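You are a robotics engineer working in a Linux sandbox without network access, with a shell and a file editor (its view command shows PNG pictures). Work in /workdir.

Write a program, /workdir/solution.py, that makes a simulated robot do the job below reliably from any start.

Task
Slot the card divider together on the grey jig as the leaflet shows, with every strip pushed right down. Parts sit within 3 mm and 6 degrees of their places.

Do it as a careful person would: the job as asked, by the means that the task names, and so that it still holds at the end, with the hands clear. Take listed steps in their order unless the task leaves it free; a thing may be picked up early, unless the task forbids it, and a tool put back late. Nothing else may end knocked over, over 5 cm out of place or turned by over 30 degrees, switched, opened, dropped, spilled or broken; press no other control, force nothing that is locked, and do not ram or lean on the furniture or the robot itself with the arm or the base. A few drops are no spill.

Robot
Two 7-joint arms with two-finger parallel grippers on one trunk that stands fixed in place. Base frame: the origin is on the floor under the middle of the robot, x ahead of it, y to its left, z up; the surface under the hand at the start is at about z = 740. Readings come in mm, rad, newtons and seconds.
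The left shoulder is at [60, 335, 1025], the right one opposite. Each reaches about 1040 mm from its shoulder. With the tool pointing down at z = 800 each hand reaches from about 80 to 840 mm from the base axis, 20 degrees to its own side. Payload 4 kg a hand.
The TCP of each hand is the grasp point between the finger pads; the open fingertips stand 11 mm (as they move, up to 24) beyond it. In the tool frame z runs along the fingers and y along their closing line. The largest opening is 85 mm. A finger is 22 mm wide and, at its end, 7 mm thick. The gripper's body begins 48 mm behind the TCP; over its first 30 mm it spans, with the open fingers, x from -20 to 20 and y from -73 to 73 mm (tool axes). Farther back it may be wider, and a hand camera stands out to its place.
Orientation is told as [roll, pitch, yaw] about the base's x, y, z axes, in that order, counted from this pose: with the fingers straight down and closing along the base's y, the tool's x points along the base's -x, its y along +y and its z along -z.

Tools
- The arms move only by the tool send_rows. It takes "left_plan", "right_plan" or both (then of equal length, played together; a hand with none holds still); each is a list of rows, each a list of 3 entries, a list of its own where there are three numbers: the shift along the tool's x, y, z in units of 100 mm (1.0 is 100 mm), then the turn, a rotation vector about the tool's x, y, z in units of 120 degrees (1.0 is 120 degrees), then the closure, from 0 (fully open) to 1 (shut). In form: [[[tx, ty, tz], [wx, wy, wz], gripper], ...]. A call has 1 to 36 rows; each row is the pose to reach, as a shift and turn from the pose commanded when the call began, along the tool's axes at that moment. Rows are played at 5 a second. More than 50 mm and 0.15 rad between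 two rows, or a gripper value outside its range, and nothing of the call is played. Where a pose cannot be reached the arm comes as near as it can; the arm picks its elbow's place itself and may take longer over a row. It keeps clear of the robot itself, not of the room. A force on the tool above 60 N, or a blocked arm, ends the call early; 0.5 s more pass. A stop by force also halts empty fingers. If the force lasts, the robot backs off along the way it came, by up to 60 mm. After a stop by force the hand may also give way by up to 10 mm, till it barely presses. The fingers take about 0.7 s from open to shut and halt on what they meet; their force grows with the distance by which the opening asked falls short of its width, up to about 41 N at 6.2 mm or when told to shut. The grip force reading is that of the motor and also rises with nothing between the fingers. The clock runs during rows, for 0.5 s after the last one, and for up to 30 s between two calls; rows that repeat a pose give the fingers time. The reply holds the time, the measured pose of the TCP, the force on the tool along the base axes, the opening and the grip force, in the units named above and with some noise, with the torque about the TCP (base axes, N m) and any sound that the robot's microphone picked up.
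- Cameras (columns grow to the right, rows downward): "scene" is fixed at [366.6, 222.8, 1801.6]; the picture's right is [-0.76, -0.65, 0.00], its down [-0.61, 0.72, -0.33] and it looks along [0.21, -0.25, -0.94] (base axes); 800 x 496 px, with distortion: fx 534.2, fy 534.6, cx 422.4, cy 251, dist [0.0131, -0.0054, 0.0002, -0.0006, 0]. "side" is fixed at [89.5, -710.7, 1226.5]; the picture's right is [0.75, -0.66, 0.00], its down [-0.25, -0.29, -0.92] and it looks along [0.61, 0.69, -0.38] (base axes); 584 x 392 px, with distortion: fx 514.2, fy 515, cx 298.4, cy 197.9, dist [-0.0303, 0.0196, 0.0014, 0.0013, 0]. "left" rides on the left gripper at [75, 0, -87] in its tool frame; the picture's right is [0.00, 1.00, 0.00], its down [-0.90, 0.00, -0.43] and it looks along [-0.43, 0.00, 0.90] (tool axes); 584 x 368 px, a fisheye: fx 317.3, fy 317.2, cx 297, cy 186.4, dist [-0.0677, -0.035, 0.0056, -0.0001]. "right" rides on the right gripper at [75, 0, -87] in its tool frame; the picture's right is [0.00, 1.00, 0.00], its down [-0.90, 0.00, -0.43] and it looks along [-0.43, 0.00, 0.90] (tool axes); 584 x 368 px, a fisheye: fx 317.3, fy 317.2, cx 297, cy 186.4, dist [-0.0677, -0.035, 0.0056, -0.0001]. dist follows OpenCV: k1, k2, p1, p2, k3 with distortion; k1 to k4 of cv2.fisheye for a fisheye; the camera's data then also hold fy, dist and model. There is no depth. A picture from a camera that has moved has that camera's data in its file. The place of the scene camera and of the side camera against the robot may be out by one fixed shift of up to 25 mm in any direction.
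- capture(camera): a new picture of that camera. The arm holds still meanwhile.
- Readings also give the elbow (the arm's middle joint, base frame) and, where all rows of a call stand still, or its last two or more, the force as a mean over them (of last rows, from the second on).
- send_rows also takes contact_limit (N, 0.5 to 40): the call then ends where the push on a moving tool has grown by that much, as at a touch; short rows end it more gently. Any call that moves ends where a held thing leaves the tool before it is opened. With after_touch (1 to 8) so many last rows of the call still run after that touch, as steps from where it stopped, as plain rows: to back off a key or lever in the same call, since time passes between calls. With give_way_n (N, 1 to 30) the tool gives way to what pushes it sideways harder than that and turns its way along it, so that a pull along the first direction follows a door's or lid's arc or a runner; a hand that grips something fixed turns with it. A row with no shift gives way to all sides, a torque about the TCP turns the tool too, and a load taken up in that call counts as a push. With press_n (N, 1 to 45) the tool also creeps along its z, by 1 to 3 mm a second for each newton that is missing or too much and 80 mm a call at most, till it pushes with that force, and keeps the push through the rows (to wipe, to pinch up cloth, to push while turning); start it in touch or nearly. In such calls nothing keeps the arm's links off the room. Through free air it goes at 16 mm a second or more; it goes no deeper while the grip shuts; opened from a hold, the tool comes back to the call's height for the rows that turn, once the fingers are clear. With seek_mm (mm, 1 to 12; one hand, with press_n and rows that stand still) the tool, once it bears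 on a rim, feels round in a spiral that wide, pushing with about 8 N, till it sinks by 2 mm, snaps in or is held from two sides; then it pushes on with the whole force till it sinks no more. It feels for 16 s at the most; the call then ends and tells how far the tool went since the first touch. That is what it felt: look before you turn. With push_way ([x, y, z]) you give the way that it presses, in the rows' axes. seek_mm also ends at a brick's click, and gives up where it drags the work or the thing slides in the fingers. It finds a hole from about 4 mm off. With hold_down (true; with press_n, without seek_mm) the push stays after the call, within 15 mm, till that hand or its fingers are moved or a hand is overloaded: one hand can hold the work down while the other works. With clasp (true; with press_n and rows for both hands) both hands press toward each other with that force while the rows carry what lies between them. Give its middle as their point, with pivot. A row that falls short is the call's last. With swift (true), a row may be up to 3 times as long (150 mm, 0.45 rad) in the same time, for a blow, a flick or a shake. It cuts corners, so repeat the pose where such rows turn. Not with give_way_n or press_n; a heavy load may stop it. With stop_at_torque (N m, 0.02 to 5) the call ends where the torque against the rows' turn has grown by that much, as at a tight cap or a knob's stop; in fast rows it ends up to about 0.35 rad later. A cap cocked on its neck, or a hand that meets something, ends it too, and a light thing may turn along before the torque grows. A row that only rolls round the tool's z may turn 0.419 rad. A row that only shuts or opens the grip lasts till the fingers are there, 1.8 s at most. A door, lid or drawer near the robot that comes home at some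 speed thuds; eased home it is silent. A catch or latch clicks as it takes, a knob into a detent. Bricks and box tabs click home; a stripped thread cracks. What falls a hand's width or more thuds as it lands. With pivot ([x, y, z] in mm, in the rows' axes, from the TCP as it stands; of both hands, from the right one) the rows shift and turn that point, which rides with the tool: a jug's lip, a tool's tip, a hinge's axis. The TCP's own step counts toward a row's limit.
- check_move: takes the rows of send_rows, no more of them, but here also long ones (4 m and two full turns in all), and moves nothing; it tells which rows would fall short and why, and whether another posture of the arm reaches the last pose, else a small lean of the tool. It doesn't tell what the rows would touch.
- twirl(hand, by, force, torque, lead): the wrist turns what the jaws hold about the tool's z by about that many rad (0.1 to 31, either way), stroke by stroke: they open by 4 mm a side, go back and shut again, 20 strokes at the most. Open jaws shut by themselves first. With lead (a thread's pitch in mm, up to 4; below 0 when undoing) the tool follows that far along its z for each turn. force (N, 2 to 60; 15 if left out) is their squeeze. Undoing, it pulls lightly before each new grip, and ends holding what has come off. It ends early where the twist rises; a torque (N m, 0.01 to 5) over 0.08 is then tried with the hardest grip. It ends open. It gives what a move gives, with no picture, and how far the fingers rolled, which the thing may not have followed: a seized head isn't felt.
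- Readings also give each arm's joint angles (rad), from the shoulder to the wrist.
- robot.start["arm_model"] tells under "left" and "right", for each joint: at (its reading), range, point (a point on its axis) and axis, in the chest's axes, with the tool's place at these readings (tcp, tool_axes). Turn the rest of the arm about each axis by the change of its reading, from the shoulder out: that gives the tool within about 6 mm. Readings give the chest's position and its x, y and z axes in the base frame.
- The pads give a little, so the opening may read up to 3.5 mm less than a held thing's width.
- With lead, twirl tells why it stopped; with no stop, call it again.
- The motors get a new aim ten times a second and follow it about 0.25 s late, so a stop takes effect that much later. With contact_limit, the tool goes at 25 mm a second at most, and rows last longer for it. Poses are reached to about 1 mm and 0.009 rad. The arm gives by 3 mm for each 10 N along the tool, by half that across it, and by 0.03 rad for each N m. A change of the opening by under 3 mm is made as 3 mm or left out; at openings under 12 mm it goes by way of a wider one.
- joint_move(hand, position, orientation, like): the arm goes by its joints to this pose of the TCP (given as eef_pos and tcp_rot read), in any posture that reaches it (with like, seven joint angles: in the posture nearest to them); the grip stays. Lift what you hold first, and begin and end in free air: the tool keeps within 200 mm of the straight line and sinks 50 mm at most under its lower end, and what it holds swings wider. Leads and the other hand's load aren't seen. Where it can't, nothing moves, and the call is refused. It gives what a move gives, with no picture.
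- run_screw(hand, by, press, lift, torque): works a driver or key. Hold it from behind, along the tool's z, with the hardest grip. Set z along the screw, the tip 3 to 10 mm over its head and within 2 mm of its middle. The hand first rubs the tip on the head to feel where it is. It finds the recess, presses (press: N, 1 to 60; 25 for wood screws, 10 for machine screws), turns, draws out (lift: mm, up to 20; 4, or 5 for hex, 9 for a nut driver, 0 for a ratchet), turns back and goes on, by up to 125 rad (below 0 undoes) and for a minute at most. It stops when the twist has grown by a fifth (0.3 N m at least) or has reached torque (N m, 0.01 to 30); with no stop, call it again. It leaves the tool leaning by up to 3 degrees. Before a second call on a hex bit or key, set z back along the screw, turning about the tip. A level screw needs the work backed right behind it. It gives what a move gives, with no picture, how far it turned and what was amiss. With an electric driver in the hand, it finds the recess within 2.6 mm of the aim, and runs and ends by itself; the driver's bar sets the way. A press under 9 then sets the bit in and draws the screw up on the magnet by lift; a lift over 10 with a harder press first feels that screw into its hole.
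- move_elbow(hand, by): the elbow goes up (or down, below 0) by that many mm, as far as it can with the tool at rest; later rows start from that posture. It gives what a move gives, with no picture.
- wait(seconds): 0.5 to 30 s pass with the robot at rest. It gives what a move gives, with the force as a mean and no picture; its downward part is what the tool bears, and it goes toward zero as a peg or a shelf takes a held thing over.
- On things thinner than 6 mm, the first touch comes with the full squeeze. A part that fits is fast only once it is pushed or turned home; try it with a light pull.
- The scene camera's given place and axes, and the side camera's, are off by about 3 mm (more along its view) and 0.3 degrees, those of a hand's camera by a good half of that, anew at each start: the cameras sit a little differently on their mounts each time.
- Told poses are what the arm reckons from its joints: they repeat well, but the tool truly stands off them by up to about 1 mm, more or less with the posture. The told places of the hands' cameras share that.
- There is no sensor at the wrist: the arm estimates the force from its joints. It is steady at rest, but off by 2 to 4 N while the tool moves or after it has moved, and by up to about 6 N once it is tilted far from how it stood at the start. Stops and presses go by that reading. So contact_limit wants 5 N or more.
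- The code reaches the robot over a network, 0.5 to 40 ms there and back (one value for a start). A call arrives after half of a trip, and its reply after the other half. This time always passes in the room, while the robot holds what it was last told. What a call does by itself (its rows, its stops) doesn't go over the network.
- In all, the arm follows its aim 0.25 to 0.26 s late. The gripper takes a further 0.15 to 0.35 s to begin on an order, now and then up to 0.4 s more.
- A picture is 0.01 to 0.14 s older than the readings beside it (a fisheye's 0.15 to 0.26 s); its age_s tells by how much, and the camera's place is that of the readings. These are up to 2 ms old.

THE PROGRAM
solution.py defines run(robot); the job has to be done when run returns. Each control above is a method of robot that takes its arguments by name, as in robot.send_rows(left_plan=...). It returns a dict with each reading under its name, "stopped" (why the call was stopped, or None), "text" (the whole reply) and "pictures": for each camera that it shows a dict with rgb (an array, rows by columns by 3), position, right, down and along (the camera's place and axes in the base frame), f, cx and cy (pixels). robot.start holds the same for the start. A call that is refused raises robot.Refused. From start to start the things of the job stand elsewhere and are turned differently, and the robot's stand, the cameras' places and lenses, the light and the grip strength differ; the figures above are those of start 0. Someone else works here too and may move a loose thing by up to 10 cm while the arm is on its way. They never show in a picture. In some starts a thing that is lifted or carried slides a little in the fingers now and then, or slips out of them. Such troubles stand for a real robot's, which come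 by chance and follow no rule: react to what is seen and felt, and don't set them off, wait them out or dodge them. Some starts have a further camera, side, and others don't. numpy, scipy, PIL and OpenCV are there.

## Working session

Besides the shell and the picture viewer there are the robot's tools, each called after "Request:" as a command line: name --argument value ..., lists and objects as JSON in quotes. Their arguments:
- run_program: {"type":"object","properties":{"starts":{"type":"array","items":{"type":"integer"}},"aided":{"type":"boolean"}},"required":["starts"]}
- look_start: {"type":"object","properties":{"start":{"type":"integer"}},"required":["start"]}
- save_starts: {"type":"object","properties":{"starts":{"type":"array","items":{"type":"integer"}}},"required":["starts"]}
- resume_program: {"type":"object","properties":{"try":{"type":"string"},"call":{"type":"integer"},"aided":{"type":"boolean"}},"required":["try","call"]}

Start 0 reads:
time_s: 0.0
left_eef_pos: [519.3, 161.0, 1023.3]
left_tcp_rot: [0.0, 0.0, 0.002]
left_contact_force: [0.0, 0.0, 0.0]
left_moment: [0.0, 0.0, 0.0]
left_grip_width: 85.1
left_gripper_force: 0.2
left_joint angles: [0.068, 0.496, -0.468, 1.333, 0.222, 1.363, 2.608]
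left_elbow: [257.1, 323.1, 1396.0]
right_eef_pos: [533.5, -366.5, 1035.5]
right_tcp_rot: [0.0, 0.0, 0.0]
right_contact_force: [0.0, 0.0, 0.0]
right_moment: [0.0, 0.0, 0.0]
right_grip_width: 85.1
right_gripper_force: 0.1
right_joint angles: [0.499, 0.518, 0.963, 1.396, -0.422, 1.443, -2.688]
right_elbow: [251.0, -235.0, 1388.1]
chest position: [-0.0, -0.1, 1024.8]
chest axes: [[1.0, 0.0004, 0.0], [-0.0004, 1.0, 0.0], [0.0, 0.0, 1.0]]
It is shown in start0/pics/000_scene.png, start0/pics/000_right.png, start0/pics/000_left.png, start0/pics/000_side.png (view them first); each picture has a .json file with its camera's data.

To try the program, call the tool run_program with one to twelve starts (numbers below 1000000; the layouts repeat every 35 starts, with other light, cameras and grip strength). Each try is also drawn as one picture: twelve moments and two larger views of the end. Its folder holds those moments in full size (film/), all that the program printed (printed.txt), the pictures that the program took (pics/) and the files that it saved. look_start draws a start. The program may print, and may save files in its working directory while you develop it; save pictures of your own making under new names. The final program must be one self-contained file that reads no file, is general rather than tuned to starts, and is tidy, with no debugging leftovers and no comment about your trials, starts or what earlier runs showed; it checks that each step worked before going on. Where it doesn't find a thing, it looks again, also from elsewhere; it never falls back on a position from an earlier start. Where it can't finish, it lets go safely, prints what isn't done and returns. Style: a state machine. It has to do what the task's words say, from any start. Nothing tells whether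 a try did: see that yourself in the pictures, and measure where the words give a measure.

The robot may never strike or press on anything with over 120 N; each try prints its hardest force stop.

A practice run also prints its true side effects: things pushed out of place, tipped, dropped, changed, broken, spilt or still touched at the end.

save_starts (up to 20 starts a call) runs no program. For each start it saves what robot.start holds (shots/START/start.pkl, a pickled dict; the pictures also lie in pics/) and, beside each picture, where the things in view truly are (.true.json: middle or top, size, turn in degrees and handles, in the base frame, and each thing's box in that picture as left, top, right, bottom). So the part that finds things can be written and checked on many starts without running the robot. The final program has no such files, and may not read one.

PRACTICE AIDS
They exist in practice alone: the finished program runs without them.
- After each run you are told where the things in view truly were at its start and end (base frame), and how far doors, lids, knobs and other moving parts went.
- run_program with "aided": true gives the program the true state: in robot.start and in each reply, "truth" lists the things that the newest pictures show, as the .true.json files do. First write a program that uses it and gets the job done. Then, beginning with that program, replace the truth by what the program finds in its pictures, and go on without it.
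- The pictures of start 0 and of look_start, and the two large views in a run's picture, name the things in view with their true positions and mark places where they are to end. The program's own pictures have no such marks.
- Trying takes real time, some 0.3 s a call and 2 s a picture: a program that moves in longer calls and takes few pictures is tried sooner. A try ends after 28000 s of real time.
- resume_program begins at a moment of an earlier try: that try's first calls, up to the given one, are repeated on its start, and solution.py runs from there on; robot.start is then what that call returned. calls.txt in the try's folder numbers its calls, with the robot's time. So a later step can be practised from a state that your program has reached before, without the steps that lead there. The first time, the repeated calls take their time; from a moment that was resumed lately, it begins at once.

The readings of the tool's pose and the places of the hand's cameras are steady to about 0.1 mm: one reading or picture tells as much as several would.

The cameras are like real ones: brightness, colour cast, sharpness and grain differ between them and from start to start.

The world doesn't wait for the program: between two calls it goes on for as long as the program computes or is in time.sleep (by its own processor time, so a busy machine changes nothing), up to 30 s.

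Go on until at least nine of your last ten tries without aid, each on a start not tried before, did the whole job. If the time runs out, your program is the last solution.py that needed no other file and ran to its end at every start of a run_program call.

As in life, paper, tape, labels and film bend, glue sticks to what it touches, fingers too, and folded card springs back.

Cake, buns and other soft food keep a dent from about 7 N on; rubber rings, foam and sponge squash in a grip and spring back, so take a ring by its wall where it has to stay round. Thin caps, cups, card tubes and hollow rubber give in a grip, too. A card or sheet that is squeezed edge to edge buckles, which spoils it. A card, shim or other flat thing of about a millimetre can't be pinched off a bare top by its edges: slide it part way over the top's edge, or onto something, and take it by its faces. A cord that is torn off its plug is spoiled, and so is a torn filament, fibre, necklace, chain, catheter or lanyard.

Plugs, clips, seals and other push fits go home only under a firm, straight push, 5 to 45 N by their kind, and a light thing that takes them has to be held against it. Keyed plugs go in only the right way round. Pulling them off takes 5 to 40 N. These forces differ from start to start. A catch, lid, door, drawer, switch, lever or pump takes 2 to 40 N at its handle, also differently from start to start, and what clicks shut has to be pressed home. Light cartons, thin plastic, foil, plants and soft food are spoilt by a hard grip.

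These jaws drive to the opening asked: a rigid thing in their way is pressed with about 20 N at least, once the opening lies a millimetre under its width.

```bash
cd /workdir; ls -laR . | head -50; cat start0/pics/*.json; nproc; free -g; python3 -c "import cv2, scipy, numpy; print(cv2.__version__, scipy.__version__, numpy.__version__)"
```

```text
.:
total 16
drwxr-xr-x  4 agent agent 4096 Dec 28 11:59 .
drwxr-xr-x 22 root  root  4096 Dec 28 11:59 ..
drwxr-xr-x  2 agent agent 4096 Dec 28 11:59 pics
drwxr-xr-x  3 agent agent 4096 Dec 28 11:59 start0

./pics:
total 8
drwxr-xr-x 2 agent agent 4096 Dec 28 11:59 .
drwxr-xr-x 4 agent agent 4096 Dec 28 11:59 ..

./start0:
total 12
drwxr-xr-x 3 agent agent 4096 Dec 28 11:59 .
drwxr-xr-x 4 agent agent 4096 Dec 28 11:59 ..
drwxr-xr-x 2 agent agent 4096 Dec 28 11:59 pics

./start0/pics:
total 1488
drwxr-xr-x 2 agent agent   4096 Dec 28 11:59 .
drwxr-xr-x 3 agent agent   4096 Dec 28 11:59 ..
-rw-r--r-- 1 agent agent    270 Jan  1  1970 000_left.json
-rw-r--r-- 1 agent agent 284799 Jan  1  1970 000_left.png
-rw-r--r-- 1 agent agent    272 Jan  1  1970 000_right.json
-rw-r--r-- 1 agent agent 319432 Jan  1  1970 000_right.png
-rw-r--r-- 1 agent agent    275 Jan  1  1970 000_scene.json
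-rw-r--r-- 1 agent agent 555086 Jan  1  1970 000_scene.png
-rw-r--r-- 1 agent agent    273 Jan  1  1970 000_side.json
-rw-r--r-- 1 agent agent 333982 Jan  1  1970 000_side.png
{"position": [444.1, 160.7, 1110.8], "right": [-0.0008, 1.0, 0.0011], "down": [0.9024, 0.0003, 0.4309], "along": [0.4309, 0.0014, -0.9024], "f": 317.3, "cx": 297.0, "cy": 186.4, "fy": 317.2, "dist": [-0.0677, -0.035, 0.0056, -0.0001], "model": "fisheye", "age_s": 0.167}{"position": [458.4, -366.0, 1123.0], "right": [0.0014, 1.0, 0.0005], "down": [0.9025, -0.0015, 0.4308], "along": [0.4308, -0.0002, -0.9025], "f": 317.3, "cx": 297.0, "cy": 186.4, "fy": 317.2, "dist": [-0.0677, -0.035, 0.0056, -0.0001], "model": "fisheye", "age_s": 0.214}{"position": [366.6, 222.8, 1801.6], "right": [-0.7642, -0.645, 0.0], "down": [-0.6087, 0.7212, -0.3306], "along": [0.2132, -0.2526, -0.9438], "f": 534.2, "cx": 422.4, "cy": 251.0, "fy": 534.6, "dist": [0.0131, -0.0054, 0.0002, -0.0006, 0], "model": "radial", "age_s": 0.092}{"position": [89.5, -710.7, 1226.5], "right": [0.7518, -0.6594, 0.0], "down": [-0.2522, -0.2875, -0.924], "along": [0.6093, 0.6946, -0.3824], "f": 514.2, "cx": 298.4, "cy": 197.9, "fy": 515.0, "dist": [-0.0303, 0.0196, 0.0014, 0.0013, 0], "model": "radial", "age_s": 0.116}2
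               total        used        free      shared  buff/cache   available
Mem:               3           0           3           0           0           3
Swap:              0           0           0
4.12.0 1.16.1 2.3.5
```

View /workdir/start0/pics/000_scene.png

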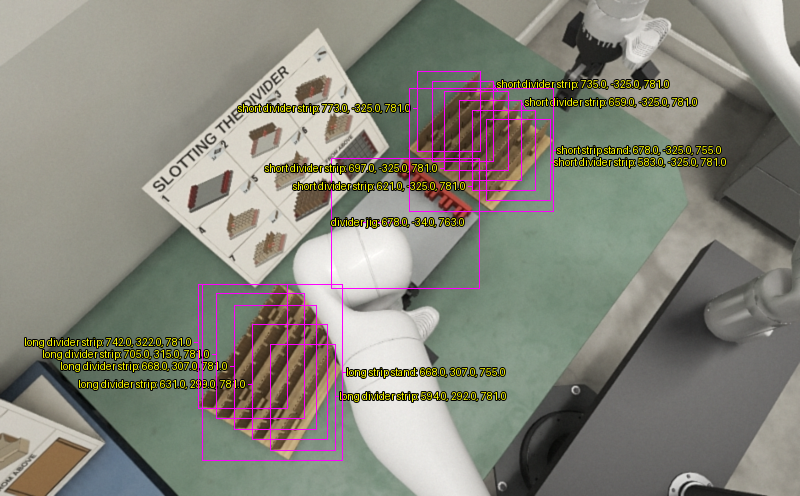

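View /workdir/start0/pics/000_right.png

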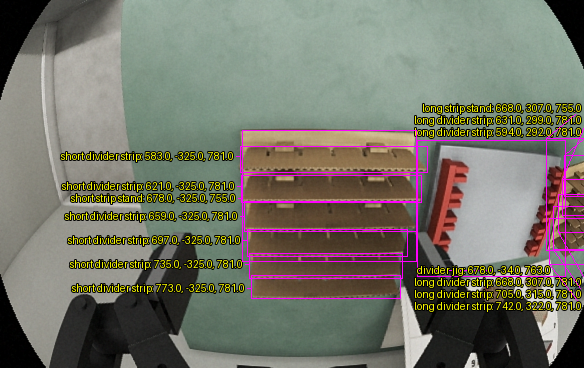

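View /workdir/start0/pics/000_left.png

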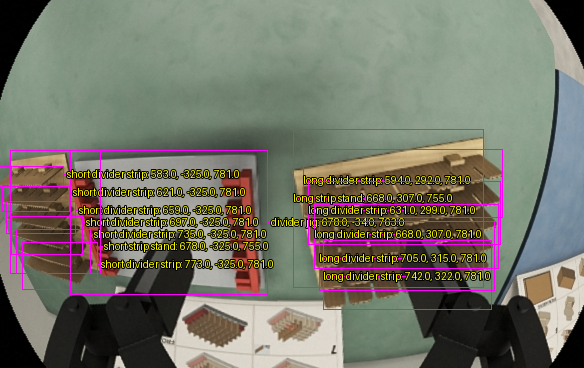

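View /workdir/start0/pics/000_side.png

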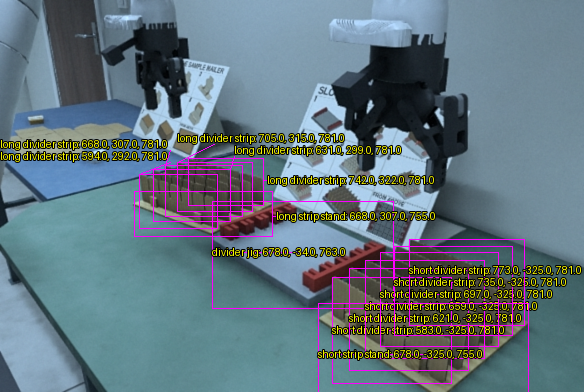

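Request:
save_starts --starts '[0,1,2,3,4,5,6,7,8,9,10,11,12,13,14,15,16,17,18,19]'

```text
shots/0: start.pkl, pics/000_scene.true.json, pics/000_right.true.json, pics/000_left.true.json, pics/000_side.true.json
shots/1: start.pkl, pics/000_scene.true.json, pics/000_right.true.json, pics/000_left.true.json, pics/000_side.true.json
shots/2: start.pkl, pics/000_scene.true.json, pics/000_right.true.json, pics/000_left.true.json, pics/000_side.true.json
shots/3: start.pkl, pics/000_scene.true.json, pics/000_right.true.json, pics/000_left.true.json, pics/000_side.true.json
shots/4: start.pkl, pics/000_scene.true.json, pics/000_right.true.json, pics/000_left.true.json, pics/000_side.true.json
shots/5: start.pkl, pics/000_scene.true.json, pics/000_right.true.json, pics/000_left.true.json, pics/000_side.true.json
shots/6: start.pkl, pics/000_scene.true.json, pics/000_right.true.json, pics/000_left.true.json, pics/000_side.true.json
shots/7: start.pkl, pics/000_scene.true.json, pics/000_right.true.json, pics/000_left.true.json, pics/000_side.true.json
shots/8: start.pkl, pics/000_scene.true.json, pics/000_right.true.json, pics/000_left.true.json, pics/000_side.true.json
shots/9: start.pkl, pics/000_scene.true.json, pics/000_right.true.json, pics/000_left.true.json, pics/000_side.true.json
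shots/10: start.pkl, pics/000_scene.true.json, pics/000_right.true.json, pics/000_left.true.json, pics/000_side.true.json
shots/11: start.pkl, pics/000_scene.true.json, pics/000_right.true.json, pics/000_left.true.json, pics/000_side.true.json
shots/12: start.pkl, pics/000_scene.true.json, pics/000_right.true.json, pics/000_left.true.json, pics/000_side.true.json
shots/13: start.pkl, pics/000_scene.true.json, pics/000_right.true.json, pics/000_left.true.json, pics/000_side.true.json
shots/14: start.pkl, pics/000_scene.true.json, pics/000_right.true.json, pics/000_left.true.json, pics/000_side.true.json
shots/15: start.pkl, pics/000_scene.true.json, pics/000_right.true.json, pics/000_left.true.json, pics/000_side.true.json
shots/16: start.pkl, pics/000_scene.true.json, pics/000_right.true.json, pics/000_left.true.json, pics/000_side.true.json
shots/17: start.pkl, pics/000_scene.true.json, pics/000_right.true.json, pics/000_left.true.json, pics/000_side.true.json
shots/18: start.pkl, pics/000_scene.true.json, pics/000_right.true.json, pics/000_left.true.json, pics/000_side.true.json
shots/19: start.pkl, pics/000_scene.true.json, pics/000_right.true.json, pics/000_left.true.json, pics/000_side.true.json
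```

```bash
cd /workdir; ls -R shots | head -40; cat shots/0/pics/*scene.true.json
```

```text
shots:
0
1
10
11
12
13
14
15
16
17
18
19
2
3
4
5
6
7
8
9

shots/0:
pics
start.pkl

shots/0/pics:
000_left.json
000_left.png
000_left.true.json
000_right.json
000_right.png
000_right.true.json
000_scene.json
000_scene.png
000_scene.true.json
000_side.json
000_side.png
000_side.true.json

{"time_s": 0.0, "things": [{"name": "divider jig", "centre": [678.0, -34.0, 763.0], "size": [290.0, 215.0, 46.0], "yaw": -90.0, "tilt": 0, "foot_top_z": [740.0, 786.0], "box": [331, 158, 479, 288]}, {"name": "long divider strip", "centre": [594.0, 292.0, 781.0], "size": [254.0, 3.0, 70.0], "yaw": -78.0, "tilt": 0, "foot_top_z": [746.0, 816.0], "box": [270, 344, 335, 450]}, {"name": "long divider strip", "centre": [631.0, 299.0, 781.0], "size": [254.0, 3.0, 70.0], "yaw": -78.0, "tilt": 0, "foot_top_z": [746.0, 816.0], "box": [252, 324, 327, 439]}, {"name": "long divider strip", "centre": [668.0, 307.0, 781.0], "size": [254.0, 3.0, 70.0], "yaw": -78.0, "tilt": 0, "foot_top_z": [746.0, 816.0], "box": [234, 305, 316, 429]}, {"name": "long divider strip", "centre": [705.0, 315.0, 781.0], "size": [254.0, 3.0, 70.0], "yaw": -78.0, "tilt": 0, "foot_top_z": [746.0, 816.0], "box": [216, 293, 304, 418]}, {"name": "long divider strip", "centre": [742.0, 322.0, 781.0], "size": [254.0, 3.0, 70.0], "yaw": -78.0, "tilt": 0, "foot_top_z": [746.0, 816.0], "box": [198, 284, 287, 408]}, {"name": "short divider strip", "centre": [583.0, -325.0, 781.0], "size": [208.0, 3.0, 70.0], "yaw": -90.0, "tilt": 0, "foot_top_z": [746.0, 816.0], "box": [486, 119, 550, 200]}, {"name": "short divider strip", "centre": [621.0, -325.0, 781.0], "size": [208.0, 3.0, 70.0], "yaw": -90.0, "tilt": 0, "foot_top_z": [746.0, 816.0], "box":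 [472, 110, 535, 190]}, {"name": "short divider strip", "centre": [659.0, -325.0, 781.0], "size": [208.0, 3.0, 70.0], "yaw": -90.0, "tilt": 0, "foot_top_z": [746.0, 816.0], "box": [459, 100, 521, 180]}, {"name": "short divider strip", "centre": [697.0, -325.0, 781.0], "size": [208.0, 3.0, 70.0], "yaw": -90.0, "tilt": 0, "foot_top_z": [746.0, 816.0], "box": [444, 91, 508, 170]}, {"name": "short divider strip", "centre": [735.0, -325.0, 781.0], "size": [208.0, 3.0, 70.0], "yaw": -90.0, "tilt": 0, "foot_top_z": [746.0, 816.0], "box": [432, 81, 493, 161]}, {"name": "short divider strip", "centre": [773.0, -325.0, 781.0], "size": [208.0, 3.0, 70.0], "yaw": -90.0, "tilt": 0, "foot_top_z": [746.0, 816.0], "box": [417, 71, 480, 151]}, {"name": "short strip stand", "centre": [678.0, -325.0, 755.0], "size": [225.0, 235.0, 30.0], "yaw": -90.0, "tilt": 0, "foot_top_z": [740.0, 770.0], "box": [409, 88, 553, 211]}, {"name": "long strip stand", "centre": [668.0, 307.0, 755.0], "size": [270.0, 200.0, 30.0], "yaw": -78.0, "tilt": 0, "foot_top_z": [740.0, 770.0], "box": [202, 284, 342, 460]}]}
```

Request:
save_starts --starts '[20,21,22,23,24,25,26,27,28,29,30,31,32,33,34,35,36,37,70,71]'

```text
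shots/20: start.pkl, pics/000_scene.true.json, pics/000_right.true.json, pics/000_left.true.json, pics/000_side.true.json
shots/21: start.pkl, pics/000_scene.true.json, pics/000_right.true.json, pics/000_left.true.json, pics/000_side.true.json
shots/22: start.pkl, pics/000_scene.true.json, pics/000_right.true.json, pics/000_left.true.json, pics/000_side.true.json
shots/23: start.pkl, pics/000_scene.true.json, pics/000_right.true.json, pics/000_left.true.json, pics/000_side.true.json
shots/24: start.pkl, pics/000_scene.true.json, pics/000_right.true.json, pics/000_left.true.json, pics/000_side.true.json
shots/25: start.pkl, pics/000_scene.true.json, pics/000_right.true.json, pics/000_left.true.json, pics/000_side.true.json
shots/26: start.pkl, pics/000_scene.true.json, pics/000_right.true.json, pics/000_left.true.json, pics/000_side.true.json
shots/27: start.pkl, pics/000_scene.true.json, pics/000_right.true.json, pics/000_left.true.json, pics/000_side.true.json
shots/28: start.pkl, pics/000_scene.true.json, pics/000_right.true.json, pics/000_left.true.json, pics/000_side.true.json
shots/29: start.pkl, pics/000_scene.true.json, pics/000_right.true.json, pics/000_left.true.json, pics/000_side.true.json
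shots/30: start.pkl, pics/000_scene.true.json, pics/000_right.true.json, pics/000_left.true.json, pics/000_side.true.json
shots/31: start.pkl, pics/000_scene.true.json, pics/000_right.true.json, pics/000_left.true.json, pics/000_side.true.json
shots/32: start.pkl, pics/000_scene.true.json, pics/000_right.true.json, pics/000_left.true.json, pics/000_side.true.json
shots/33: start.pkl, pics/000_scene.true.json, pics/000_right.true.json, pics/000_left.true.json, pics/000_side.true.json
shots/34: start.pkl, pics/000_scene.true.json, pics/000_right.true.json, pics/000_left.true.json, pics/000_side.true.json
shots/35: start.pkl, pics/000_scene.true.json, pics/000_right.true.json, pics/000_left.true.json, pics/000_side.true.json
shots/36: start.pkl, pics/000_scene.true.json, pics/000_right.true.json, pics/000_left.true.json, pics/000_side.true.json
shots/37: start.pkl, pics/000_scene.true.json, pics/000_right.true.json, pics/000_left.true.json, pics/000_side.true.json
shots/70: start.pkl, pics/000_scene.true.json, pics/000_right.true.json, pics/000_left.true.json, pics/000_side.true.json
shots/71: start.pkl, pics/000_scene.true.json, pics/000_right.true.json, pics/000_left.true.json, pics/000_side.true.json
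```

```bash
cd /workdir; cat > summ.py <<'E'
import json,glob,pickle,numpy as np
for s in sorted(int(x.split('/')[1]) for x in glob.glob('shots/*')):
    th={}
    d=pickle.load(open(f'shots/{s}/start.pkl','rb'))
    al=[]
    for f in glob.glob(f'shots/{s}/pics/*.true.json'):
        for t in json.load(open(f))['things']:
            k=(t['name'],tuple(t['centre']))
            th[k]=t
    print('==',s,list(d['pictures']),d['left_eef_pos'],d['right_eef_pos'],d['chest position'] if 'chest position' in d else '')
    for nm in sorted(set(k[0] for k in th)):
        L=[t for k,t in th.items() if k[0]==nm]
        print('   ',nm,len(L),L[0]['size'],[ (t['centre'],t['yaw']) for t in L[:1]], set(t['yaw'] for t in L))
E
python3 summ.py; python3 -c "
import pickle
d=pickle.load(open('shots/0/start.pkl','rb'))
for k,v in d.items():
    if k!='pictures': print(k,':',v)
print({k:(v if k!='rgb' else v.shape) for k,v in d['pictures']['left'].items()})
"
```

```text
== 0 ['scene', 'right', 'left', 'side'] [519.3, 161.0, 1023.3] [533.5, -366.5, 1035.5] [-0.0, -0.1, 1024.8]
    divider jig 1 [290.0, 215.0, 46.0] [([678.0, -34.0, 763.0], -90.0)] {-90.0}
    long divider strip 5 [254.0, 3.0, 70.0] [([594.0, 292.0, 781.0], -78.0)] {-78.0}
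    long strip stand 1 [270.0, 200.0, 30.0] [([668.0, 307.0, 755.0], -78.0)] {-78.0}
    short divider strip 6 [208.0, 3.0, 70.0] [([583.0, -325.0, 781.0], -90.0)] {-90.0}
    short strip stand 1 [225.0, 235.0, 30.0] [([678.0, -325.0, 755.0], -90.0)] {-90.0}
== 1 ['scene', 'right', 'left', 'side'] [476.9, 260.6, 1009.0] [434.7, -149.4, 1079.2] [0.1, -0.0, 1024.7]
    divider jig 1 [290.0, 215.0, 46.0] [([628.0, 66.0, 763.0], -90.0)] {-90.0}
    long divider strip 5 [254.0, 3.0, 70.0] [([558.0, 372.0, 781.0], -93.0)] {-93.0}
    long strip stand 1 [270.0, 200.0, 30.0] [([633.0, 368.0, 755.0], -93.0)] {-93.0}
    short divider strip 6 [208.0, 3.0, 70.0] [([533.0, -225.0, 781.0], -90.0)] {-90.0}
    short strip stand 1 [225.0, 235.0, 30.0] [([628.0, -225.0, 755.0], -90.0)] {-90.0}
== 2 ['scene', 'right', 'left', 'side'] [531.8, 112.8, 1007.6] [443.3, -314.4, 1080.8] [0.0, 0.1, 1024.8]
    divider jig 1 [290.0, 215.0, 46.0] [([678.0, -34.0, 763.0], -90.0)] {-90.0}
    divider leaflet 1 [420.0, 193.0, 265.0] [([919.0, -8.0, 873.0], -93.0)] {-93.0}
    long divider strip 5 [254.0, 3.0, 70.0] [([601.0, 300.0, 781.0], -86.0)] {-86.0}
    long strip stand 1 [270.0, 200.0, 30.0] [([677.0, 305.0, 755.0], -86.0)] {-86.0}
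    short divider strip 6 [208.0, 3.0, 70.0] [([583.0, -325.0, 781.0], -90.0)] {-90.0}
    short strip stand 1 [225.0, 235.0, 30.0] [([678.0, -325.0, 755.0], -90.0)] {-90.0}
== 3 ['scene', 'right', 'left', 'side'] [306.5, 575.8, 1076.4] [493.0, -229.1, 1011.0] [0.0, 0.1, 1024.7]
    divider jig 1 [290.0, 215.0, 46.0] [([728.0, 66.0, 763.0], -90.0)] {-90.0}
    long divider strip 5 [254.0, 3.0, 70.0] [([661.0, 396.0, 781.0], -91.0)] {-91.0}
    short divider strip 6 [208.0, 3.0, 70.0] [([633.0, -225.0, 781.0], -90.0)] {-90.0}
    short strip stand 1 [225.0, 235.0, 30.0] [([728.0, -225.0, 755.0], -90.0)] {-90.0}
== 4 ['scene', 'right', 'left', 'side'] [496.5, 222.0, 1059.8] [540.3, -317.4, 1003.8] [0.1, -0.0, 1024.8]
    divider jig 1 [290.0, 215.0, 46.0] [([678.0, 16.0, 763.0], -90.0)] {-90.0}
    long divider strip 5 [254.0, 3.0, 70.0] [([607.0, 318.0, 781.0], -92.0)] {-92.0}
    long strip stand 1 [270.0, 200.0, 30.0] [([683.0, 316.0, 755.0], -92.0)] {-92.0}
    short divider strip 6 [208.0, 3.0, 70.0] [([583.0, -275.0, 781.0], -90.0)] {-90.0}
    short strip stand 1 [225.0, 235.0, 30.0] [([678.0, -275.0, 755.0], -90.0)] {-90.0}
== 5 ['scene', 'right', 'left', 'side'] [447.4, 107.0, 1071.6] [537.6, -323.2, 996.7] [0.0, 0.0, 1024.9]
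    divider jig 1 [290.0, 215.0, 46.0] [([678.0, -84.0, 763.0], -90.0)] {-90.0}
    long divider strip 5 [254.0, 3.0, 70.0] [([614.0, 268.0, 781.0], -95.0)] {-95.0}
    long strip stand 1 [270.0, 200.0, 30.0] [([690.0, 262.0, 755.0], -95.0)] {-95.0}
    short divider strip 6 [208.0, 3.0, 70.0] [([583.0, -375.0, 781.0], -90.0)] {-90.0}
    short strip stand 1 [225.0, 235.0, 30.0] [([678.0, -375.0, 755.0], -90.0)] {-90.0}
== 6 ['scene', 'right', 'left', 'side'] [398.6, 660.5, 1003.3] [481.6, -251.6, 1038.8] [-0.0, -0.1, 1024.7]
    divider jig 1 [290.0, 215.0, 46.0] [([728.0, 66.0, 763.0], -90.0)] {-90.0}
    long divider strip 5 [254.0, 3.0, 70.0] [([659.0, 373.0, 781.0], -90.0)] {-90.0}
    short divider strip 6 [208.0, 3.0, 70.0] [([633.0, -225.0, 781.0], -90.0)] {-90.0}
    short strip stand 1 [225.0, 235.0, 30.0] [([728.0, -225.0, 755.0], -90.0)] {-90.0}
== 7 ['scene', 'right', 'left', 'side'] [532.1, 112.1, 1011.5] [485.9, -243.4, 1035.9] [0.0, -0.0, 1024.6]
    divider jig 1 [290.0, 215.0, 46.0] [([678.0, -34.0, 763.0], -90.0)] {-90.0}
    divider leaflet 1 [420.0, 193.0, 265.0] [([923.0, -10.0, 873.0], -90.0)] {-90.0}
    long divider strip 5 [254.0, 3.0, 70.0] [([612.0, 300.0, 781.0], -99.0)] {-99.0}
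    long strip stand 1 [270.0, 200.0, 30.0] [([687.0, 288.0, 755.0], -99.0)] {-99.0}
    short divider strip 6 [208.0, 3.0, 70.0] [([583.0, -325.0, 781.0], -90.0)] {-90.0}
    short strip stand 1 [225.0, 235.0, 30.0] [([678.0, -325.0, 755.0], -90.0)] {-90.0}
== 8 ['scene', 'right', 'left', 'side'] [543.0, 19.0, 1091.0] [449.7, -437.7, 1092.6] [-0.0, -0.0, 1024.9]
    divider jig 1 [290.0, 215.0, 46.0] [([678.0, -134.0, 763.0], -90.0)] {-90.0}
    long divider strip 5 [254.0, 3.0, 70.0] [([600.0, 186.0, 781.0], -92.0)] {-92.0}
    long strip stand 1 [270.0, 200.0, 30.0] [([676.0, 182.0, 755.0], -92.0)] {-92.0}
    short divider strip 6 [208.0, 3.0, 70.0] [([583.0, -425.0, 781.0], -90.0)] {-90.0}
    short strip stand 1 [225.0, 235.0, 30.0] [([678.0, -425.0, 755.0], -90.0)] {-90.0}
== 9 ['scene', 'right', 'left', 'side'] [523.6, 145.4, 1023.6] [427.5, -336.0, 1090.2] [0.0, -0.1, 1024.9]
    divider jig 1 [290.0, 215.0, 46.0] [([628.0, -84.0, 763.0], -90.0)] {-90.0}
    divider leaflet 1 [420.0, 193.0, 265.0] [([862.0, -71.0, 873.0], -89.0)] {-89.0}
    long divider strip 5 [254.0, 3.0, 70.0] [([548.0, 228.0, 781.0], -95.0)] {-95.0}
    long strip stand 1 [270.0, 200.0, 30.0] [([624.0, 221.0, 755.0], -95.0)] {-95.0}
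    short divider strip 6 [208.0, 3.0, 70.0] [([533.0, -375.0, 781.0], -90.0)] {-90.0}
    short strip stand 1 [225.0, 235.0, 30.0] [([628.0, -375.0, 755.0], -90.0)] {-90.0}
== 10 ['scene', 'right', 'left', 'side'] [374.7, 30.1, 1023.8] [501.8, -375.7, 1044.8] [0.0, -0.0, 1024.9]
    divider jig 1 [290.0, 215.0, 46.0] [([728.0, -134.0, 763.0], -90.0)] {-90.0}
    long divider strip 5 [254.0, 3.0, 70.0] [([646.0, 195.0, 781.0], -94.0)] {-94.0}
    short divider strip 6 [208.0, 3.0, 70.0] [([633.0, -425.0, 781.0], -90.0)] {-90.0}
    short strip stand 1 [225.0, 235.0, 30.0] [([728.0, -425.0, 755.0], -90.0)] {-90.0}
== 11 ['scene', 'right', 'left', 'side'] [458.6, 585.8, 1037.4] [458.7, -291.8, 1024.7] [-0.1, 0.0, 1024.9]
    divider jig 1 [290.0, 215.0, 46.0] [([728.0, -84.0, 763.0], -90.0)] {-90.0}
    long divider strip 5 [254.0, 3.0, 70.0] [([654.0, 234.0, 781.0], -90.0)] {-90.0}
    short divider strip 6 [208.0, 3.0, 70.0] [([633.0, -375.0, 781.0], -90.0)] {-90.0}
    short strip stand 1 [225.0, 235.0, 30.0] [([728.0, -375.0, 755.0], -90.0)] {-90.0}
== 12 ['scene', 'right', 'left', 'side'] [439.0, 135.9, 1084.4] [482.0, -251.4, 1013.4] [-0.1, -0.1, 1024.7]
    divider jig 1 [290.0, 215.0, 46.0] [([628.0, -34.0, 763.0], -90.0)] {-90.0}
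    long divider strip 5 [254.0, 3.0, 70.0] [([543.0, 276.0, 781.0], -88.0)] {-88.0}
    long strip stand 1 [270.0, 200.0, 30.0] [([619.0, 279.0, 755.0], -88.0)] {-88.0}
    short divider strip 6 [208.0, 3.0, 70.0] [([533.0, -325.0, 781.0], -90.0)] {-90.0}
    short strip stand 1 [225.0, 235.0, 30.0] [([628.0, -325.0, 755.0], -90.0)] {-90.0}
== 13 ['scene', 'right', 'left', 'side'] [474.5, 559.2, 1035.4] [493.2, -354.1, 1091.6] [0.2, -0.1, 1024.7]
    divider jig 1 [290.0, 215.0, 46.0] [([728.0, -134.0, 763.0], -90.0)] {-90.0}
    long divider strip 5 [254.0, 3.0, 70.0] [([657.0, 189.0, 781.0], -89.0)] {-89.0}
    short divider strip 6 [208.0, 3.0, 70.0] [([633.0, -425.0, 781.0], -90.0)] {-90.0}
    short strip stand 1 [225.0, 235.0, 30.0] [([728.0, -425.0, 755.0], -90.0)] {-90.0}
== 14 ['scene', 'right', 'left', 'side'] [451.9, 86.6, 1057.5] [491.6, -445.6, 1055.7] [-0.1, 0.2, 1024.7]
    divider jig 1 [290.0, 215.0, 46.0] [([628.0, -134.0, 763.0], -90.0)] {-90.0}
    long divider strip 5 [254.0, 3.0, 70.0] [([541.0, 207.0, 781.0], -89.0)] {-89.0}
    long strip stand 1 [270.0, 200.0, 30.0] [([617.0, 208.0, 755.0], -89.0)] {-89.0}
    short divider strip 6 [208.0, 3.0, 70.0] [([533.0, -425.0, 781.0], -90.0)] {-90.0}
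    short strip stand 1 [225.0, 235.0, 30.0] [([628.0, -425.0, 755.0], -90.0)] {-90.0}
== 15 ['scene', 'right', 'left', 'side'] [542.4, 31.1, 1084.7] [478.2, -405.4, 1013.2] [-0.1, 0.2, 1024.8]
    divider jig 1 [290.0, 215.0, 46.0] [([678.0, -134.0, 763.0], -90.0)] {-90.0}
    long divider strip 5 [254.0, 3.0, 70.0] [([591.0, 175.0, 781.0], -79.0)] {-79.0}
    long strip stand 1 [270.0, 200.0, 30.0] [([666.0, 189.0, 755.0], -79.0)] {-79.0}
    short divider strip 6 [208.0, 3.0, 70.0] [([583.0, -425.0, 781.0], -90.0)] {-90.0}
    short strip stand 1 [225.0, 235.0, 30.0] [([678.0, -425.0, 755.0], -90.0)] {-90.0}
== 16 ['scene', 'right', 'left', 'side'] [529.2, 123.3, 1013.0] [453.2, -300.0, 1089.1] [-0.0, 0.0, 1024.7]
    divider jig 1 [290.0, 215.0, 46.0] [([678.0, -84.0, 763.0], -90.0)] {-90.0}
    divider leaflet 1 [420.0, 193.0, 265.0] [([915.0, -13.0, 873.0], -85.0)] {-85.0}
    long divider strip 5 [254.0, 3.0, 70.0] [([597.0, 255.0, 781.0], -86.0)] {-86.0}
    long strip stand 1 [270.0, 200.0, 30.0] [([673.0, 260.0, 755.0], -86.0)] {-86.0}
    short divider strip 6 [208.0, 3.0, 70.0] [([583.0, -375.0, 781.0], -90.0)] {-90.0}
    short strip stand 1 [225.0, 235.0, 30.0] [([678.0, -375.0, 755.0], -90.0)] {-90.0}
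== 17 ['scene', 'right', 'left', 'side'] [513.6, 177.0, 1035.6] [485.1, -246.8, 986.8] [0.2, 0.1, 1024.9]
    divider jig 1 [290.0, 215.0, 46.0] [([628.0, 16.0, 763.0], -90.0)] {-90.0}
    divider leaflet 1 [420.0, 193.0, 265.0] [([862.0, 76.0, 873.0], -89.0)] {-89.0}
    long divider strip 5 [254.0, 3.0, 70.0] [([548.0, 364.0, 781.0], -96.0)] {-96.0}
    long strip stand 1 [270.0, 200.0, 30.0] [([623.0, 357.0, 755.0], -96.0)] {-96.0}
    short divider strip 6 [208.0, 3.0, 70.0] [([533.0, -275.0, 781.0], -90.0)] {-90.0}
    short strip stand 1 [225.0, 235.0, 30.0] [([628.0, -275.0, 755.0], -90.0)] {-90.0}
== 18 ['scene', 'right', 'left', 'side'] [538.3, 73.1, 1092.7] [491.7, -389.4, 996.3] [0.1, -0.1, 1024.7]
    divider jig 1 [290.0, 215.0, 46.0] [([728.0, -84.0, 763.0], -90.0)] {-90.0}
    long divider strip 5 [254.0, 3.0, 70.0] [([650.0, 243.0, 781.0], -99.0)] {-99.0}
    long strip stand 1 [270.0, 200.0, 30.0] [([725.0, 231.0, 755.0], -99.0)] {-99.0}
    short divider strip 6 [208.0, 3.0, 70.0] [([633.0, -375.0, 781.0], -90.0)] {-90.0}
    short strip stand 1 [225.0, 235.0, 30.0] [([728.0, -375.0, 755.0], -90.0)] {-90.0}
== 19 ['scene', 'right', 'left', 'side'] [476.5, 261.8, 1038.6] [499.8, -213.9, 1043.4] [-0.1, 0.0, 1024.8]
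    divider jig 1 [290.0, 215.0, 46.0] [([678.0, 66.0, 763.0], -90.0)] {-90.0}
    long divider strip 5 [254.0, 3.0, 70.0] [([597.0, 401.0, 781.0], -93.0)] {-93.0}
    long strip stand 1 [270.0, 200.0, 30.0] [([673.0, 397.0, 755.0], -93.0)] {-93.0}
    short divider strip 6 [208.0, 3.0, 70.0] [([583.0, -225.0, 781.0], -90.0)] {-90.0}
    short strip stand 1 [225.0, 235.0, 30.0] [([678.0, -225.0, 755.0], -90.0)] {-90.0}
== 20 ['scene', 'right', 'left', 'side'] [525.6, 137.2, 1018.1] [435.0, -327.4, 1089.4] [-0.1, 0.1, 1024.9]
    divider jig 1 [290.0, 215.0, 46.0] [([678.0, -84.0, 763.0], -90.0)] {-90.0}
    long divider strip 5 [254.0, 3.0, 70.0] [([605.0, 227.0, 781.0], -88.0)] {-88.0}
    long strip stand 1 [270.0, 200.0, 30.0] [([681.0, 229.0, 755.0], -88.0)] {-88.0}
    short divider strip 6 [208.0, 3.0, 70.0] [([583.0, -375.0, 781.0], -90.0)] {-90.0}
    short strip stand 1 [225.0, 235.0, 30.0] [([678.0, -375.0, 755.0], -90.0)] {-90.0}
== 21 ['scene', 'right', 'left', 'side'] [511.2, 183.7, 1014.4] [530.1, -335.8, 1009.8] [-0.0, 0.0, 1024.8]
    divider jig 1 [290.0, 215.0, 46.0] [([678.0, -34.0, 763.0], -90.0)] {-90.0}
    long divider strip 5 [254.0, 3.0, 70.0] [([594.0, 305.0, 781.0], -95.0)] {-95.0}
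    long strip stand 1 [270.0, 200.0, 30.0] [([670.0, 298.0, 755.0], -95.0)] {-95.0}
    short divider strip 6 [208.0, 3.0, 70.0] [([583.0, -325.0, 781.0], -90.0)] {-90.0}
    short strip stand 1 [225.0, 235.0, 30.0] [([678.0, -325.0, 755.0], -90.0)] {-90.0}
== 22 ['scene', 'right', 'left', 'side'] [439.9, 133.8, 1075.7] [459.2, -292.1, 1027.0] [0.0, -0.0, 1024.9]
    divider jig 1 [290.0, 215.0, 46.0] [([678.0, -34.0, 763.0], -90.0)] {-90.0}
    long divider strip 5 [254.0, 3.0, 70.0] [([592.0, 294.0, 781.0], -93.0)] {-93.0}
    long strip stand 1 [270.0, 200.0, 30.0] [([667.0, 289.0, 755.0], -93.0)] {-93.0}
    short divider strip 6 [208.0, 3.0, 70.0] [([583.0, -325.0, 781.0], -90.0)] {-90.0}
    short strip stand 1 [225.0, 235.0, 30.0] [([678.0, -325.0, 755.0], -90.0)] {-90.0}
== 23 ['scene', 'right', 'left', 'side'] [522.9, 147.7, 997.4] [497.4, -381.7, 1002.5] [0.0, -0.1, 1025.0]
    divider jig 1 [290.0, 215.0, 46.0] [([628.0, -84.0, 763.0], -90.0)] {-90.0}
    divider leaflet 1 [420.0, 193.0, 265.0] [([874.0, -82.0, 873.0], -93.0)] {-93.0}
    long divider strip 5 [254.0, 3.0, 70.0] [([544.0, 259.0, 781.0], -93.0)] {-93.0}
    long strip stand 1 [270.0, 200.0, 30.0] [([620.0, 255.0, 755.0], -93.0)] {-93.0}
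    short divider strip 6 [208.0, 3.0, 70.0] [([533.0, -375.0, 781.0], -90.0)] {-90.0}
    short strip stand 1 [225.0, 235.0, 30.0] [([628.0, -375.0, 755.0], -90.0)] {-90.0}
== 24 ['scene', 'right', 'left', 'side'] [478.2, 552.2, 1034.9] [518.3, -353.0, 1015.5] [0.0, -0.2, 1024.8]
    divider jig 1 [290.0, 215.0, 46.0] [([678.0, -134.0, 763.0], -90.0)] {-90.0}
    long divider strip 5 [254.0, 3.0, 70.0] [([608.0, 201.0, 781.0], -94.0)] {-94.0}
    short divider strip 6 [208.0, 3.0, 70.0] [([583.0, -425.0, 781.0], -90.0)] {-90.0}
    short strip stand 1 [225.0, 235.0, 30.0] [([678.0, -425.0, 755.0], -90.0)] {-90.0}
== 25 ['scene', 'right', 'left', 'side'] [474.6, 561.2, 1093.6] [490.0, -391.5, 1013.8] [0.1, 0.1, 1024.8]
    divider jig 1 [290.0, 215.0, 46.0] [([728.0, -134.0, 763.0], -90.0)] {-90.0}
    long divider strip 5 [254.0, 3.0, 70.0] [([649.0, 217.0, 781.0], -98.0)] {-98.0}
    short divider strip 6 [208.0, 3.0, 70.0] [([633.0, -425.0, 781.0], -90.0)] {-90.0}
    short strip stand 1 [225.0, 235.0, 30.0] [([728.0, -425.0, 755.0], -90.0)] {-90.0}
== 26 ['scene', 'right', 'left', 'side'] [451.8, 84.4, 1037.2] [449.2, -305.7, 1092.8] [0.1, -0.1, 1025.0]
    divider jig 1 [290.0, 215.0, 46.0] [([678.0, -84.0, 763.0], -90.0)] {-90.0}
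    long divider strip 5 [254.0, 3.0, 70.0] [([611.0, 248.0, 781.0], -89.0)] {-89.0}
    long strip stand 1 [270.0, 200.0, 30.0] [([687.0, 249.0, 755.0], -89.0)] {-89.0}
    short divider strip 6 [208.0, 3.0, 70.0] [([583.0, -375.0, 781.0], -90.0)] {-90.0}
    short strip stand 1 [225.0, 235.0, 30.0] [([678.0, -375.0, 755.0], -90.0)] {-90.0}
== 27 ['scene', 'right', 'left', 'side'] [498.7, 215.9, 1062.1] [490.5, -235.7, 1022.2] [0.0, -0.0, 1024.7]
    divider jig 1 [290.0, 215.0, 46.0] [([678.0, 16.0, 763.0], -90.0)] {-90.0}
    long divider strip 5 [254.0, 3.0, 70.0] [([614.0, 332.0, 781.0], -82.0)] {-82.0}
    long strip stand 1 [270.0, 200.0, 30.0] [([689.0, 343.0, 755.0], -82.0)] {-82.0}
    short divider strip 6 [208.0, 3.0, 70.0] [([583.0, -275.0, 781.0], -90.0)] {-90.0}
    short strip stand 1 [225.0, 235.0, 30.0] [([678.0, -275.0, 755.0], -90.0)] {-90.0}
== 28 ['scene', 'right', 'left', 'side'] [429.9, 163.1, 1073.2] [469.9, -273.2, 1063.5] [0.0, -0.0, 1024.7]
    divider jig 1 [290.0, 215.0, 46.0] [([628.0, 16.0, 763.0], -90.0)] {-90.0}
    long divider strip 5 [254.0, 3.0, 70.0] [([558.0, 364.0, 781.0], -92.0)] {-92.0}
    long strip stand 1 [270.0, 200.0, 30.0] [([634.0, 362.0, 755.0], -92.0)] {-92.0}
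    short divider strip 6 [208.0, 3.0, 70.0] [([533.0, -275.0, 781.0], -90.0)] {-90.0}
    short strip stand 1 [225.0, 235.0, 30.0] [([628.0, -275.0, 755.0], -90.0)] {-90.0}
== 29 ['scene', 'right', 'left', 'side'] [442.2, 609.1, 1039.7] [484.2, -346.2, 1093.3] [0.0, 0.0, 1024.9]
    divider jig 1 [290.0, 215.0, 46.0] [([678.0, -34.0, 763.0], -90.0)] {-90.0}
    long divider strip 5 [254.0, 3.0, 70.0] [([612.0, 271.0, 781.0], -80.0)] {-80.0}
    short divider strip 6 [208.0, 3.0, 70.0] [([583.0, -325.0, 781.0], -90.0)] {-90.0}
    short strip stand 1 [225.0, 235.0, 30.0] [([678.0, -325.0, 755.0], -90.0)] {-90.0}
== 30 ['scene', 'right', 'left', 'side'] [486.4, 242.3, 1039.7] [408.9, -650.6, 985.3] [-0.1, -0.1, 1024.6]
    divider jig 1 [290.0, 215.0, 46.0] [([728.0, 66.0, 763.0], -90.0)] {-90.0}
    long divider strip 5 [254.0, 3.0, 70.0] [([644.0, 380.0, 781.0], -94.0)] {-94.0}
    long strip stand 1 [270.0, 200.0, 30.0] [([720.0, 375.0, 755.0], -94.0)] {-94.0}
    short divider strip 6 [208.0, 3.0, 70.0] [([633.0, -225.0, 781.0], -90.0)] {-90.0}
== 31 ['scene', 'right', 'left', 'side'] [537.7, 78.6, 1011.4] [502.0, -352.8, 1035.6] [-0.1, 0.1, 1024.7]
    divider jig 1 [290.0, 215.0, 46.0] [([728.0, -84.0, 763.0], -90.0)] {-90.0}
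    long divider strip 5 [254.0, 3.0, 70.0] [([642.0, 231.0, 781.0], -88.0)] {-88.0}
    long strip stand 1 [270.0, 200.0, 30.0] [([718.0, 234.0, 755.0], -88.0)] {-88.0}
    short divider strip 6 [208.0, 3.0, 70.0] [([633.0, -375.0, 781.0], -90.0)] {-90.0}
    short strip stand 1 [225.0, 235.0, 30.0] [([728.0, -375.0, 755.0], -90.0)] {-90.0}
== 32 ['scene', 'right', 'left', 'side'] [541.4, 46.8, 1093.9] [478.7, -366.7, 1036.1] [-0.0, 0.1, 1025.0]
    divider jig 1 [290.0, 215.0, 46.0] [([628.0, -84.0, 763.0], -90.0)] {-90.0}
    divider leaflet 1 [420.0, 193.0, 265.0] [([881.0, -84.0, 873.0], -89.0)] {-89.0}
    long divider strip 5 [254.0, 3.0, 70.0] [([560.0, 216.0, 781.0], -88.0)] {-88.0}
    long strip stand 1 [270.0, 200.0, 30.0] [([636.0, 219.0, 755.0], -88.0)] {-88.0}
    short divider strip 6 [208.0, 3.0, 70.0] [([533.0, -375.0, 781.0], -90.0)] {-90.0}
    short strip stand 1 [225.0, 235.0, 30.0] [([628.0, -375.0, 755.0], -90.0)] {-90.0}
== 33 ['scene', 'right', 'left', 'side'] [440.8, 132.5, 1043.6] [478.9, -256.9, 1045.0] [-0.0, 0.1, 1024.7]
    divider jig 1 [290.0, 215.0, 46.0] [([628.0, 16.0, 763.0], -90.0)] {-90.0}
    long divider strip 5 [254.0, 3.0, 70.0] [([557.0, 360.0, 781.0], -96.0)] {-96.0}
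    long strip stand 1 [270.0, 200.0, 30.0] [([633.0, 352.0, 755.0], -96.0)] {-96.0}
    short divider strip 6 [208.0, 3.0, 70.0] [([533.0, -275.0, 781.0], -90.0)] {-90.0}
    short strip stand 1 [225.0, 235.0, 30.0] [([628.0, -275.0, 755.0], -90.0)] {-90.0}
== 34 ['scene', 'right', 'left', 'side'] [452.2, 82.3, 1038.8] [494.2, -401.1, 1023.8] [-0.0, -0.1, 1024.6]
    divider jig 1 [290.0, 215.0, 46.0] [([628.0, -84.0, 763.0], -90.0)] {-90.0}
    long divider strip 5 [254.0, 3.0, 70.0] [([564.0, 248.0, 781.0], -87.0)] {-87.0}
    long strip stand 1 [270.0, 200.0, 30.0] [([640.0, 252.0, 755.0], -87.0)] {-87.0}
    short divider strip 6 [208.0, 3.0, 70.0] [([533.0, -375.0, 781.0], -90.0)] {-90.0}
    short strip stand 1 [225.0, 235.0, 30.0] [([628.0, -375.0, 755.0], -90.0)] {-90.0}
== 35 ['scene', 'right', 'left', 'side'] [439.4, 137.0, 1075.0] [448.5, -306.3, 1040.0] [-0.1, -0.0, 1024.7]
    divider jig 1 [290.0, 215.0, 46.0] [([678.0, -34.0, 763.0], -90.0)] {-90.0}
    long divider strip 5 [254.0, 3.0, 70.0] [([594.0, 292.0, 781.0], -78.0)] {-78.0}
    long strip stand 1 [270.0, 200.0, 30.0] [([668.0, 307.0, 755.0], -78.0)] {-78.0}
    short divider strip 6 [208.0, 3.0, 70.0] [([583.0, -325.0, 781.0], -90.0)] {-90.0}
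    short strip stand 1 [225.0, 235.0, 30.0] [([678.0, -325.0, 755.0], -90.0)] {-90.0}
== 36 ['scene', 'right', 'left', 'side'] [422.3, 181.5, 1068.1] [514.7, -174.3, 1022.3] [0.1, -0.0, 1024.7]
    divider jig 1 [290.0, 215.0, 46.0] [([628.0, 66.0, 763.0], -90.0)] {-90.0}
    long divider strip 5 [254.0, 3.0, 70.0] [([558.0, 371.0, 781.0], -93.0)] {-93.0}
    long strip stand 1 [270.0, 200.0, 30.0] [([634.0, 367.0, 755.0], -93.0)] {-93.0}
    short divider strip 6 [208.0, 3.0, 70.0] [([533.0, -225.0, 781.0], -90.0)] {-90.0}
    short strip stand 1 [225.0, 235.0, 30.0] [([628.0, -225.0, 755.0], -90.0)] {-90.0}
== 37 ['scene', 'right', 'left', 'side'] [451.5, 85.4, 1029.2] [485.4, -244.4, 1005.3] [-0.0, -0.0, 1024.7]
    divider jig 1 [290.0, 215.0, 46.0] [([678.0, -34.0, 763.0], -90.0)] {-90.0}
    long divider strip 5 [254.0, 3.0, 70.0] [([601.0, 300.0, 781.0], -86.0)] {-86.0}
    long strip stand 1 [270.0, 200.0, 30.0] [([677.0, 305.0, 755.0], -86.0)] {-86.0}
    short divider strip 6 [208.0, 3.0, 70.0] [([583.0, -325.0, 781.0], -90.0)] {-90.0}
    short strip stand 1 [225.0, 235.0, 30.0] [([678.0, -325.0, 755.0], -90.0)] {-90.0}
== 70 ['scene', 'right', 'left', 'side'] [440.2, 130.6, 1062.0] [417.7, -192.6, 1070.5] [0.1, 0.0, 1024.8]
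    divider jig 1 [290.0, 215.0, 46.0] [([678.0, -34.0, 763.0], -90.0)] {-90.0}
    long divider strip 5 [254.0, 3.0, 70.0] [([594.0, 292.0, 781.0], -78.0)] {-78.0}
    long strip stand 1 [270.0, 200.0, 30.0] [([668.0, 307.0, 755.0], -78.0)] {-78.0}
    short divider strip 6 [208.0, 3.0, 70.0] [([583.0, -325.0, 781.0], -90.0)] {-90.0}
    short strip stand 1 [225.0, 235.0, 30.0] [([678.0, -325.0, 755.0], -90.0)] {-90.0}
== 71 ['scene', 'right', 'left', 'side'] [484.0, 247.0, 1074.1] [488.7, -240.2, 996.7] [0.0, -0.0, 1024.9]
    divider jig 1 [290.0, 215.0, 46.0] [([628.0, 66.0, 763.0], -90.0)] {-90.0}
    long divider strip 5 [254.0, 3.0, 70.0] [([558.0, 371.0, 781.0], -93.0)] {-93.0}
    long strip stand 1 [270.0, 200.0, 30.0] [([634.0, 367.0, 755.0], -93.0)] {-93.0}
    short divider strip 6 [208.0, 3.0, 70.0] [([533.0, -225.0, 781.0], -90.0)] {-90.0}
    short strip stand 1 [225.0, 235.0, 30.0] [([628.0, -225.0, 755.0], -90.0)] {-90.0}
stopped : None
text : time_s: 0.0
left_eef_pos: [519.3, 161.0, 1023.3]
left_tcp_rot: [0.0, 0.0, 0.002]
left_contact_force: [0.0, 0.0, 0.0]
left_moment: [0.0, 0.0, 0.0]
left_grip_width: 85.1
left_gripper_force: 0.2
left_joint angles: [0.068, 0.496, -0.468, 1.333, 0.222, 1.363, 2.608]
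left_elbow: [257.1, 323.1, 1396.0]
right_eef_pos: [533.5, -366.5, 1035.5]
right_tcp_rot: [0.0, 0.0, 0.0]
right_contact_force: [0.0, 0.0, 0.0]
right_moment: [0.0, 0.0, 0.0]
right_grip_width: 85.1
right_gripper_force: 0.1
right_joint angles: [0.499, 0.518, 0.963, 1.396, -0.422, 1.443, -2.688]
right_elbow: [251.0, -235.0, 1388.1]
chest position: [-0.0, -0.1, 1024.8]
chest axes: [[1.0, 0.0004, 0.0], [-0.0004, 1.0, 0.0], [0.0, 0.0, 1.0]]
time_s : 0.0
left_eef_pos : [519.3, 161.0, 1023.3]
left_tcp_rot : [0.0, 0.0, 0.002]
left_contact_force : [0.0, 0.0, 0.0]
left_moment : [0.0, 0.0, 0.0]
left_grip_width : 85.1
left_gripper_force : 0.2
left_joint angles : [0.068, 0.496, -0.468, 1.333, 0.222, 1.363, 2.608]
left_elbow : [257.1, 323.1, 1396.0]
right_eef_pos : [533.5, -366.5, 1035.5]
right_tcp_rot : [0.0, 0.0, 0.0]
right_contact_force : [0.0, 0.0, 0.0]
right_moment : [0.0, 0.0, 0.0]
right_grip_width : 85.1
right_gripper_force : 0.1
right_joint angles : [0.499, 0.518, 0.963, 1.396, -0.422, 1.443, -2.688]
right_elbow : [251.0, -235.0, 1388.1]
chest position : [-0.0, -0.1, 1024.8]
chest axes : [[1.0, 0.0004, 0.0], [-0.0004, 1.0, 0.0], [0.0, 0.0, 1.0]]
arm_model : {'left': {'at': [0.06824, 0.49532, -0.4674, 1.33396, 0.22096, 1.3638, 2.60787], 'range': [[-3.05433, 3.05433], [-2.19911, 2.19911], [-3.05433, 3.05433], [0.03491, 2.53073], [-3.05433, 3.05433], [-2.04204, 2.04204], [-3.05433, 3.05433]], 'point': [[60.0, 330.0, -128.4], [60.4, 335.4, 0.0], [160.6, 334.9, 185.1], [257.4, 322.6, 371.6], [430.3, 213.6, 330.0], [519.5, 160.8, 308.1], [519.3, 160.8, 140.7]], 'axis': [[0.0, 0.0, -1.0], [0.0682, 0.9977, 0.0], [0.4742, -0.0324, 0.8798], [0.4563, 0.8637, -0.2141], [0.8432, -0.4966, -0.2061], [0.5075, 0.8616, 0.0003], [-0.0004, 0.0005, -1.0]], 'slides': [False, False, False, False, False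, False, False], 'tcp': [519.3, 160.8, -1.4], 'tool_axes': [[-1.0, -0.0014, 0.0004], [-0.0014, 1.0, 0.0005], [-0.0004, 0.0005, -1.0]]}, 'right': {'at': [0.49916, 0.51819, 0.96429, 1.39679, -0.42237, 1.44286, -2.68728], 'range': [[-3.05433, 3.05433], [-2.19911, 2.19911], [-3.05433, 3.05433], [0.03491, 2.53073], [-3.05433, 3.05433], [-2.04204, 2.04204], [-3.05433, 3.05433]], 'point': [[60.0, -330.0, -128.4], [62.6, -334.7, 0.0], [157.1, -290.4, 182.8], [250.9, -235.2, 362.9], [438.8, -320.7, 333.7], [533.3, -366.7, 320.2], [533.3, -366.6, 152.7]], 'axis': [[0.0, 0.0, 1.0], [-0.4786, 0.878, 0.0], [-0.4349, -0.2371, -0.8687], [0.3538, 0.8421, -0.407], [-0.8909, 0.436, 0.1277], [0.4395, 0.8982, -0.0006], [0.0004, 0.0004, 1.0]], 'slides': [False, False, False, False, False, False, False], 'tcp': [533.2, -366.7, 10.7], 'tool_axes': [[-1.0, 0.0007, 0.0004], [0.0007, 1.0, -0.0004], [-0.0004, -0.0004, -1.0]]}}
{'position': array([ 444.1,  160.7, 1110.8]), 'right': array([-8.0e-04,  1.0e+00,  1.1e-03]), 'down': array([9.024e-01, 3.000e-04, 4.309e-01]), 'along': array([ 0.4309,  0.0014, -0.9024]), 'f': 317.3, 'cx': 297.0, 'cy': 186.4, 'fy': 317.2, 'dist': array([-0.0677, -0.035 ,  0.0056, -0.0001]), 'model': 'fisheye', 'age_s': 0.167, 'rgb': (368, 584, 3)}
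```

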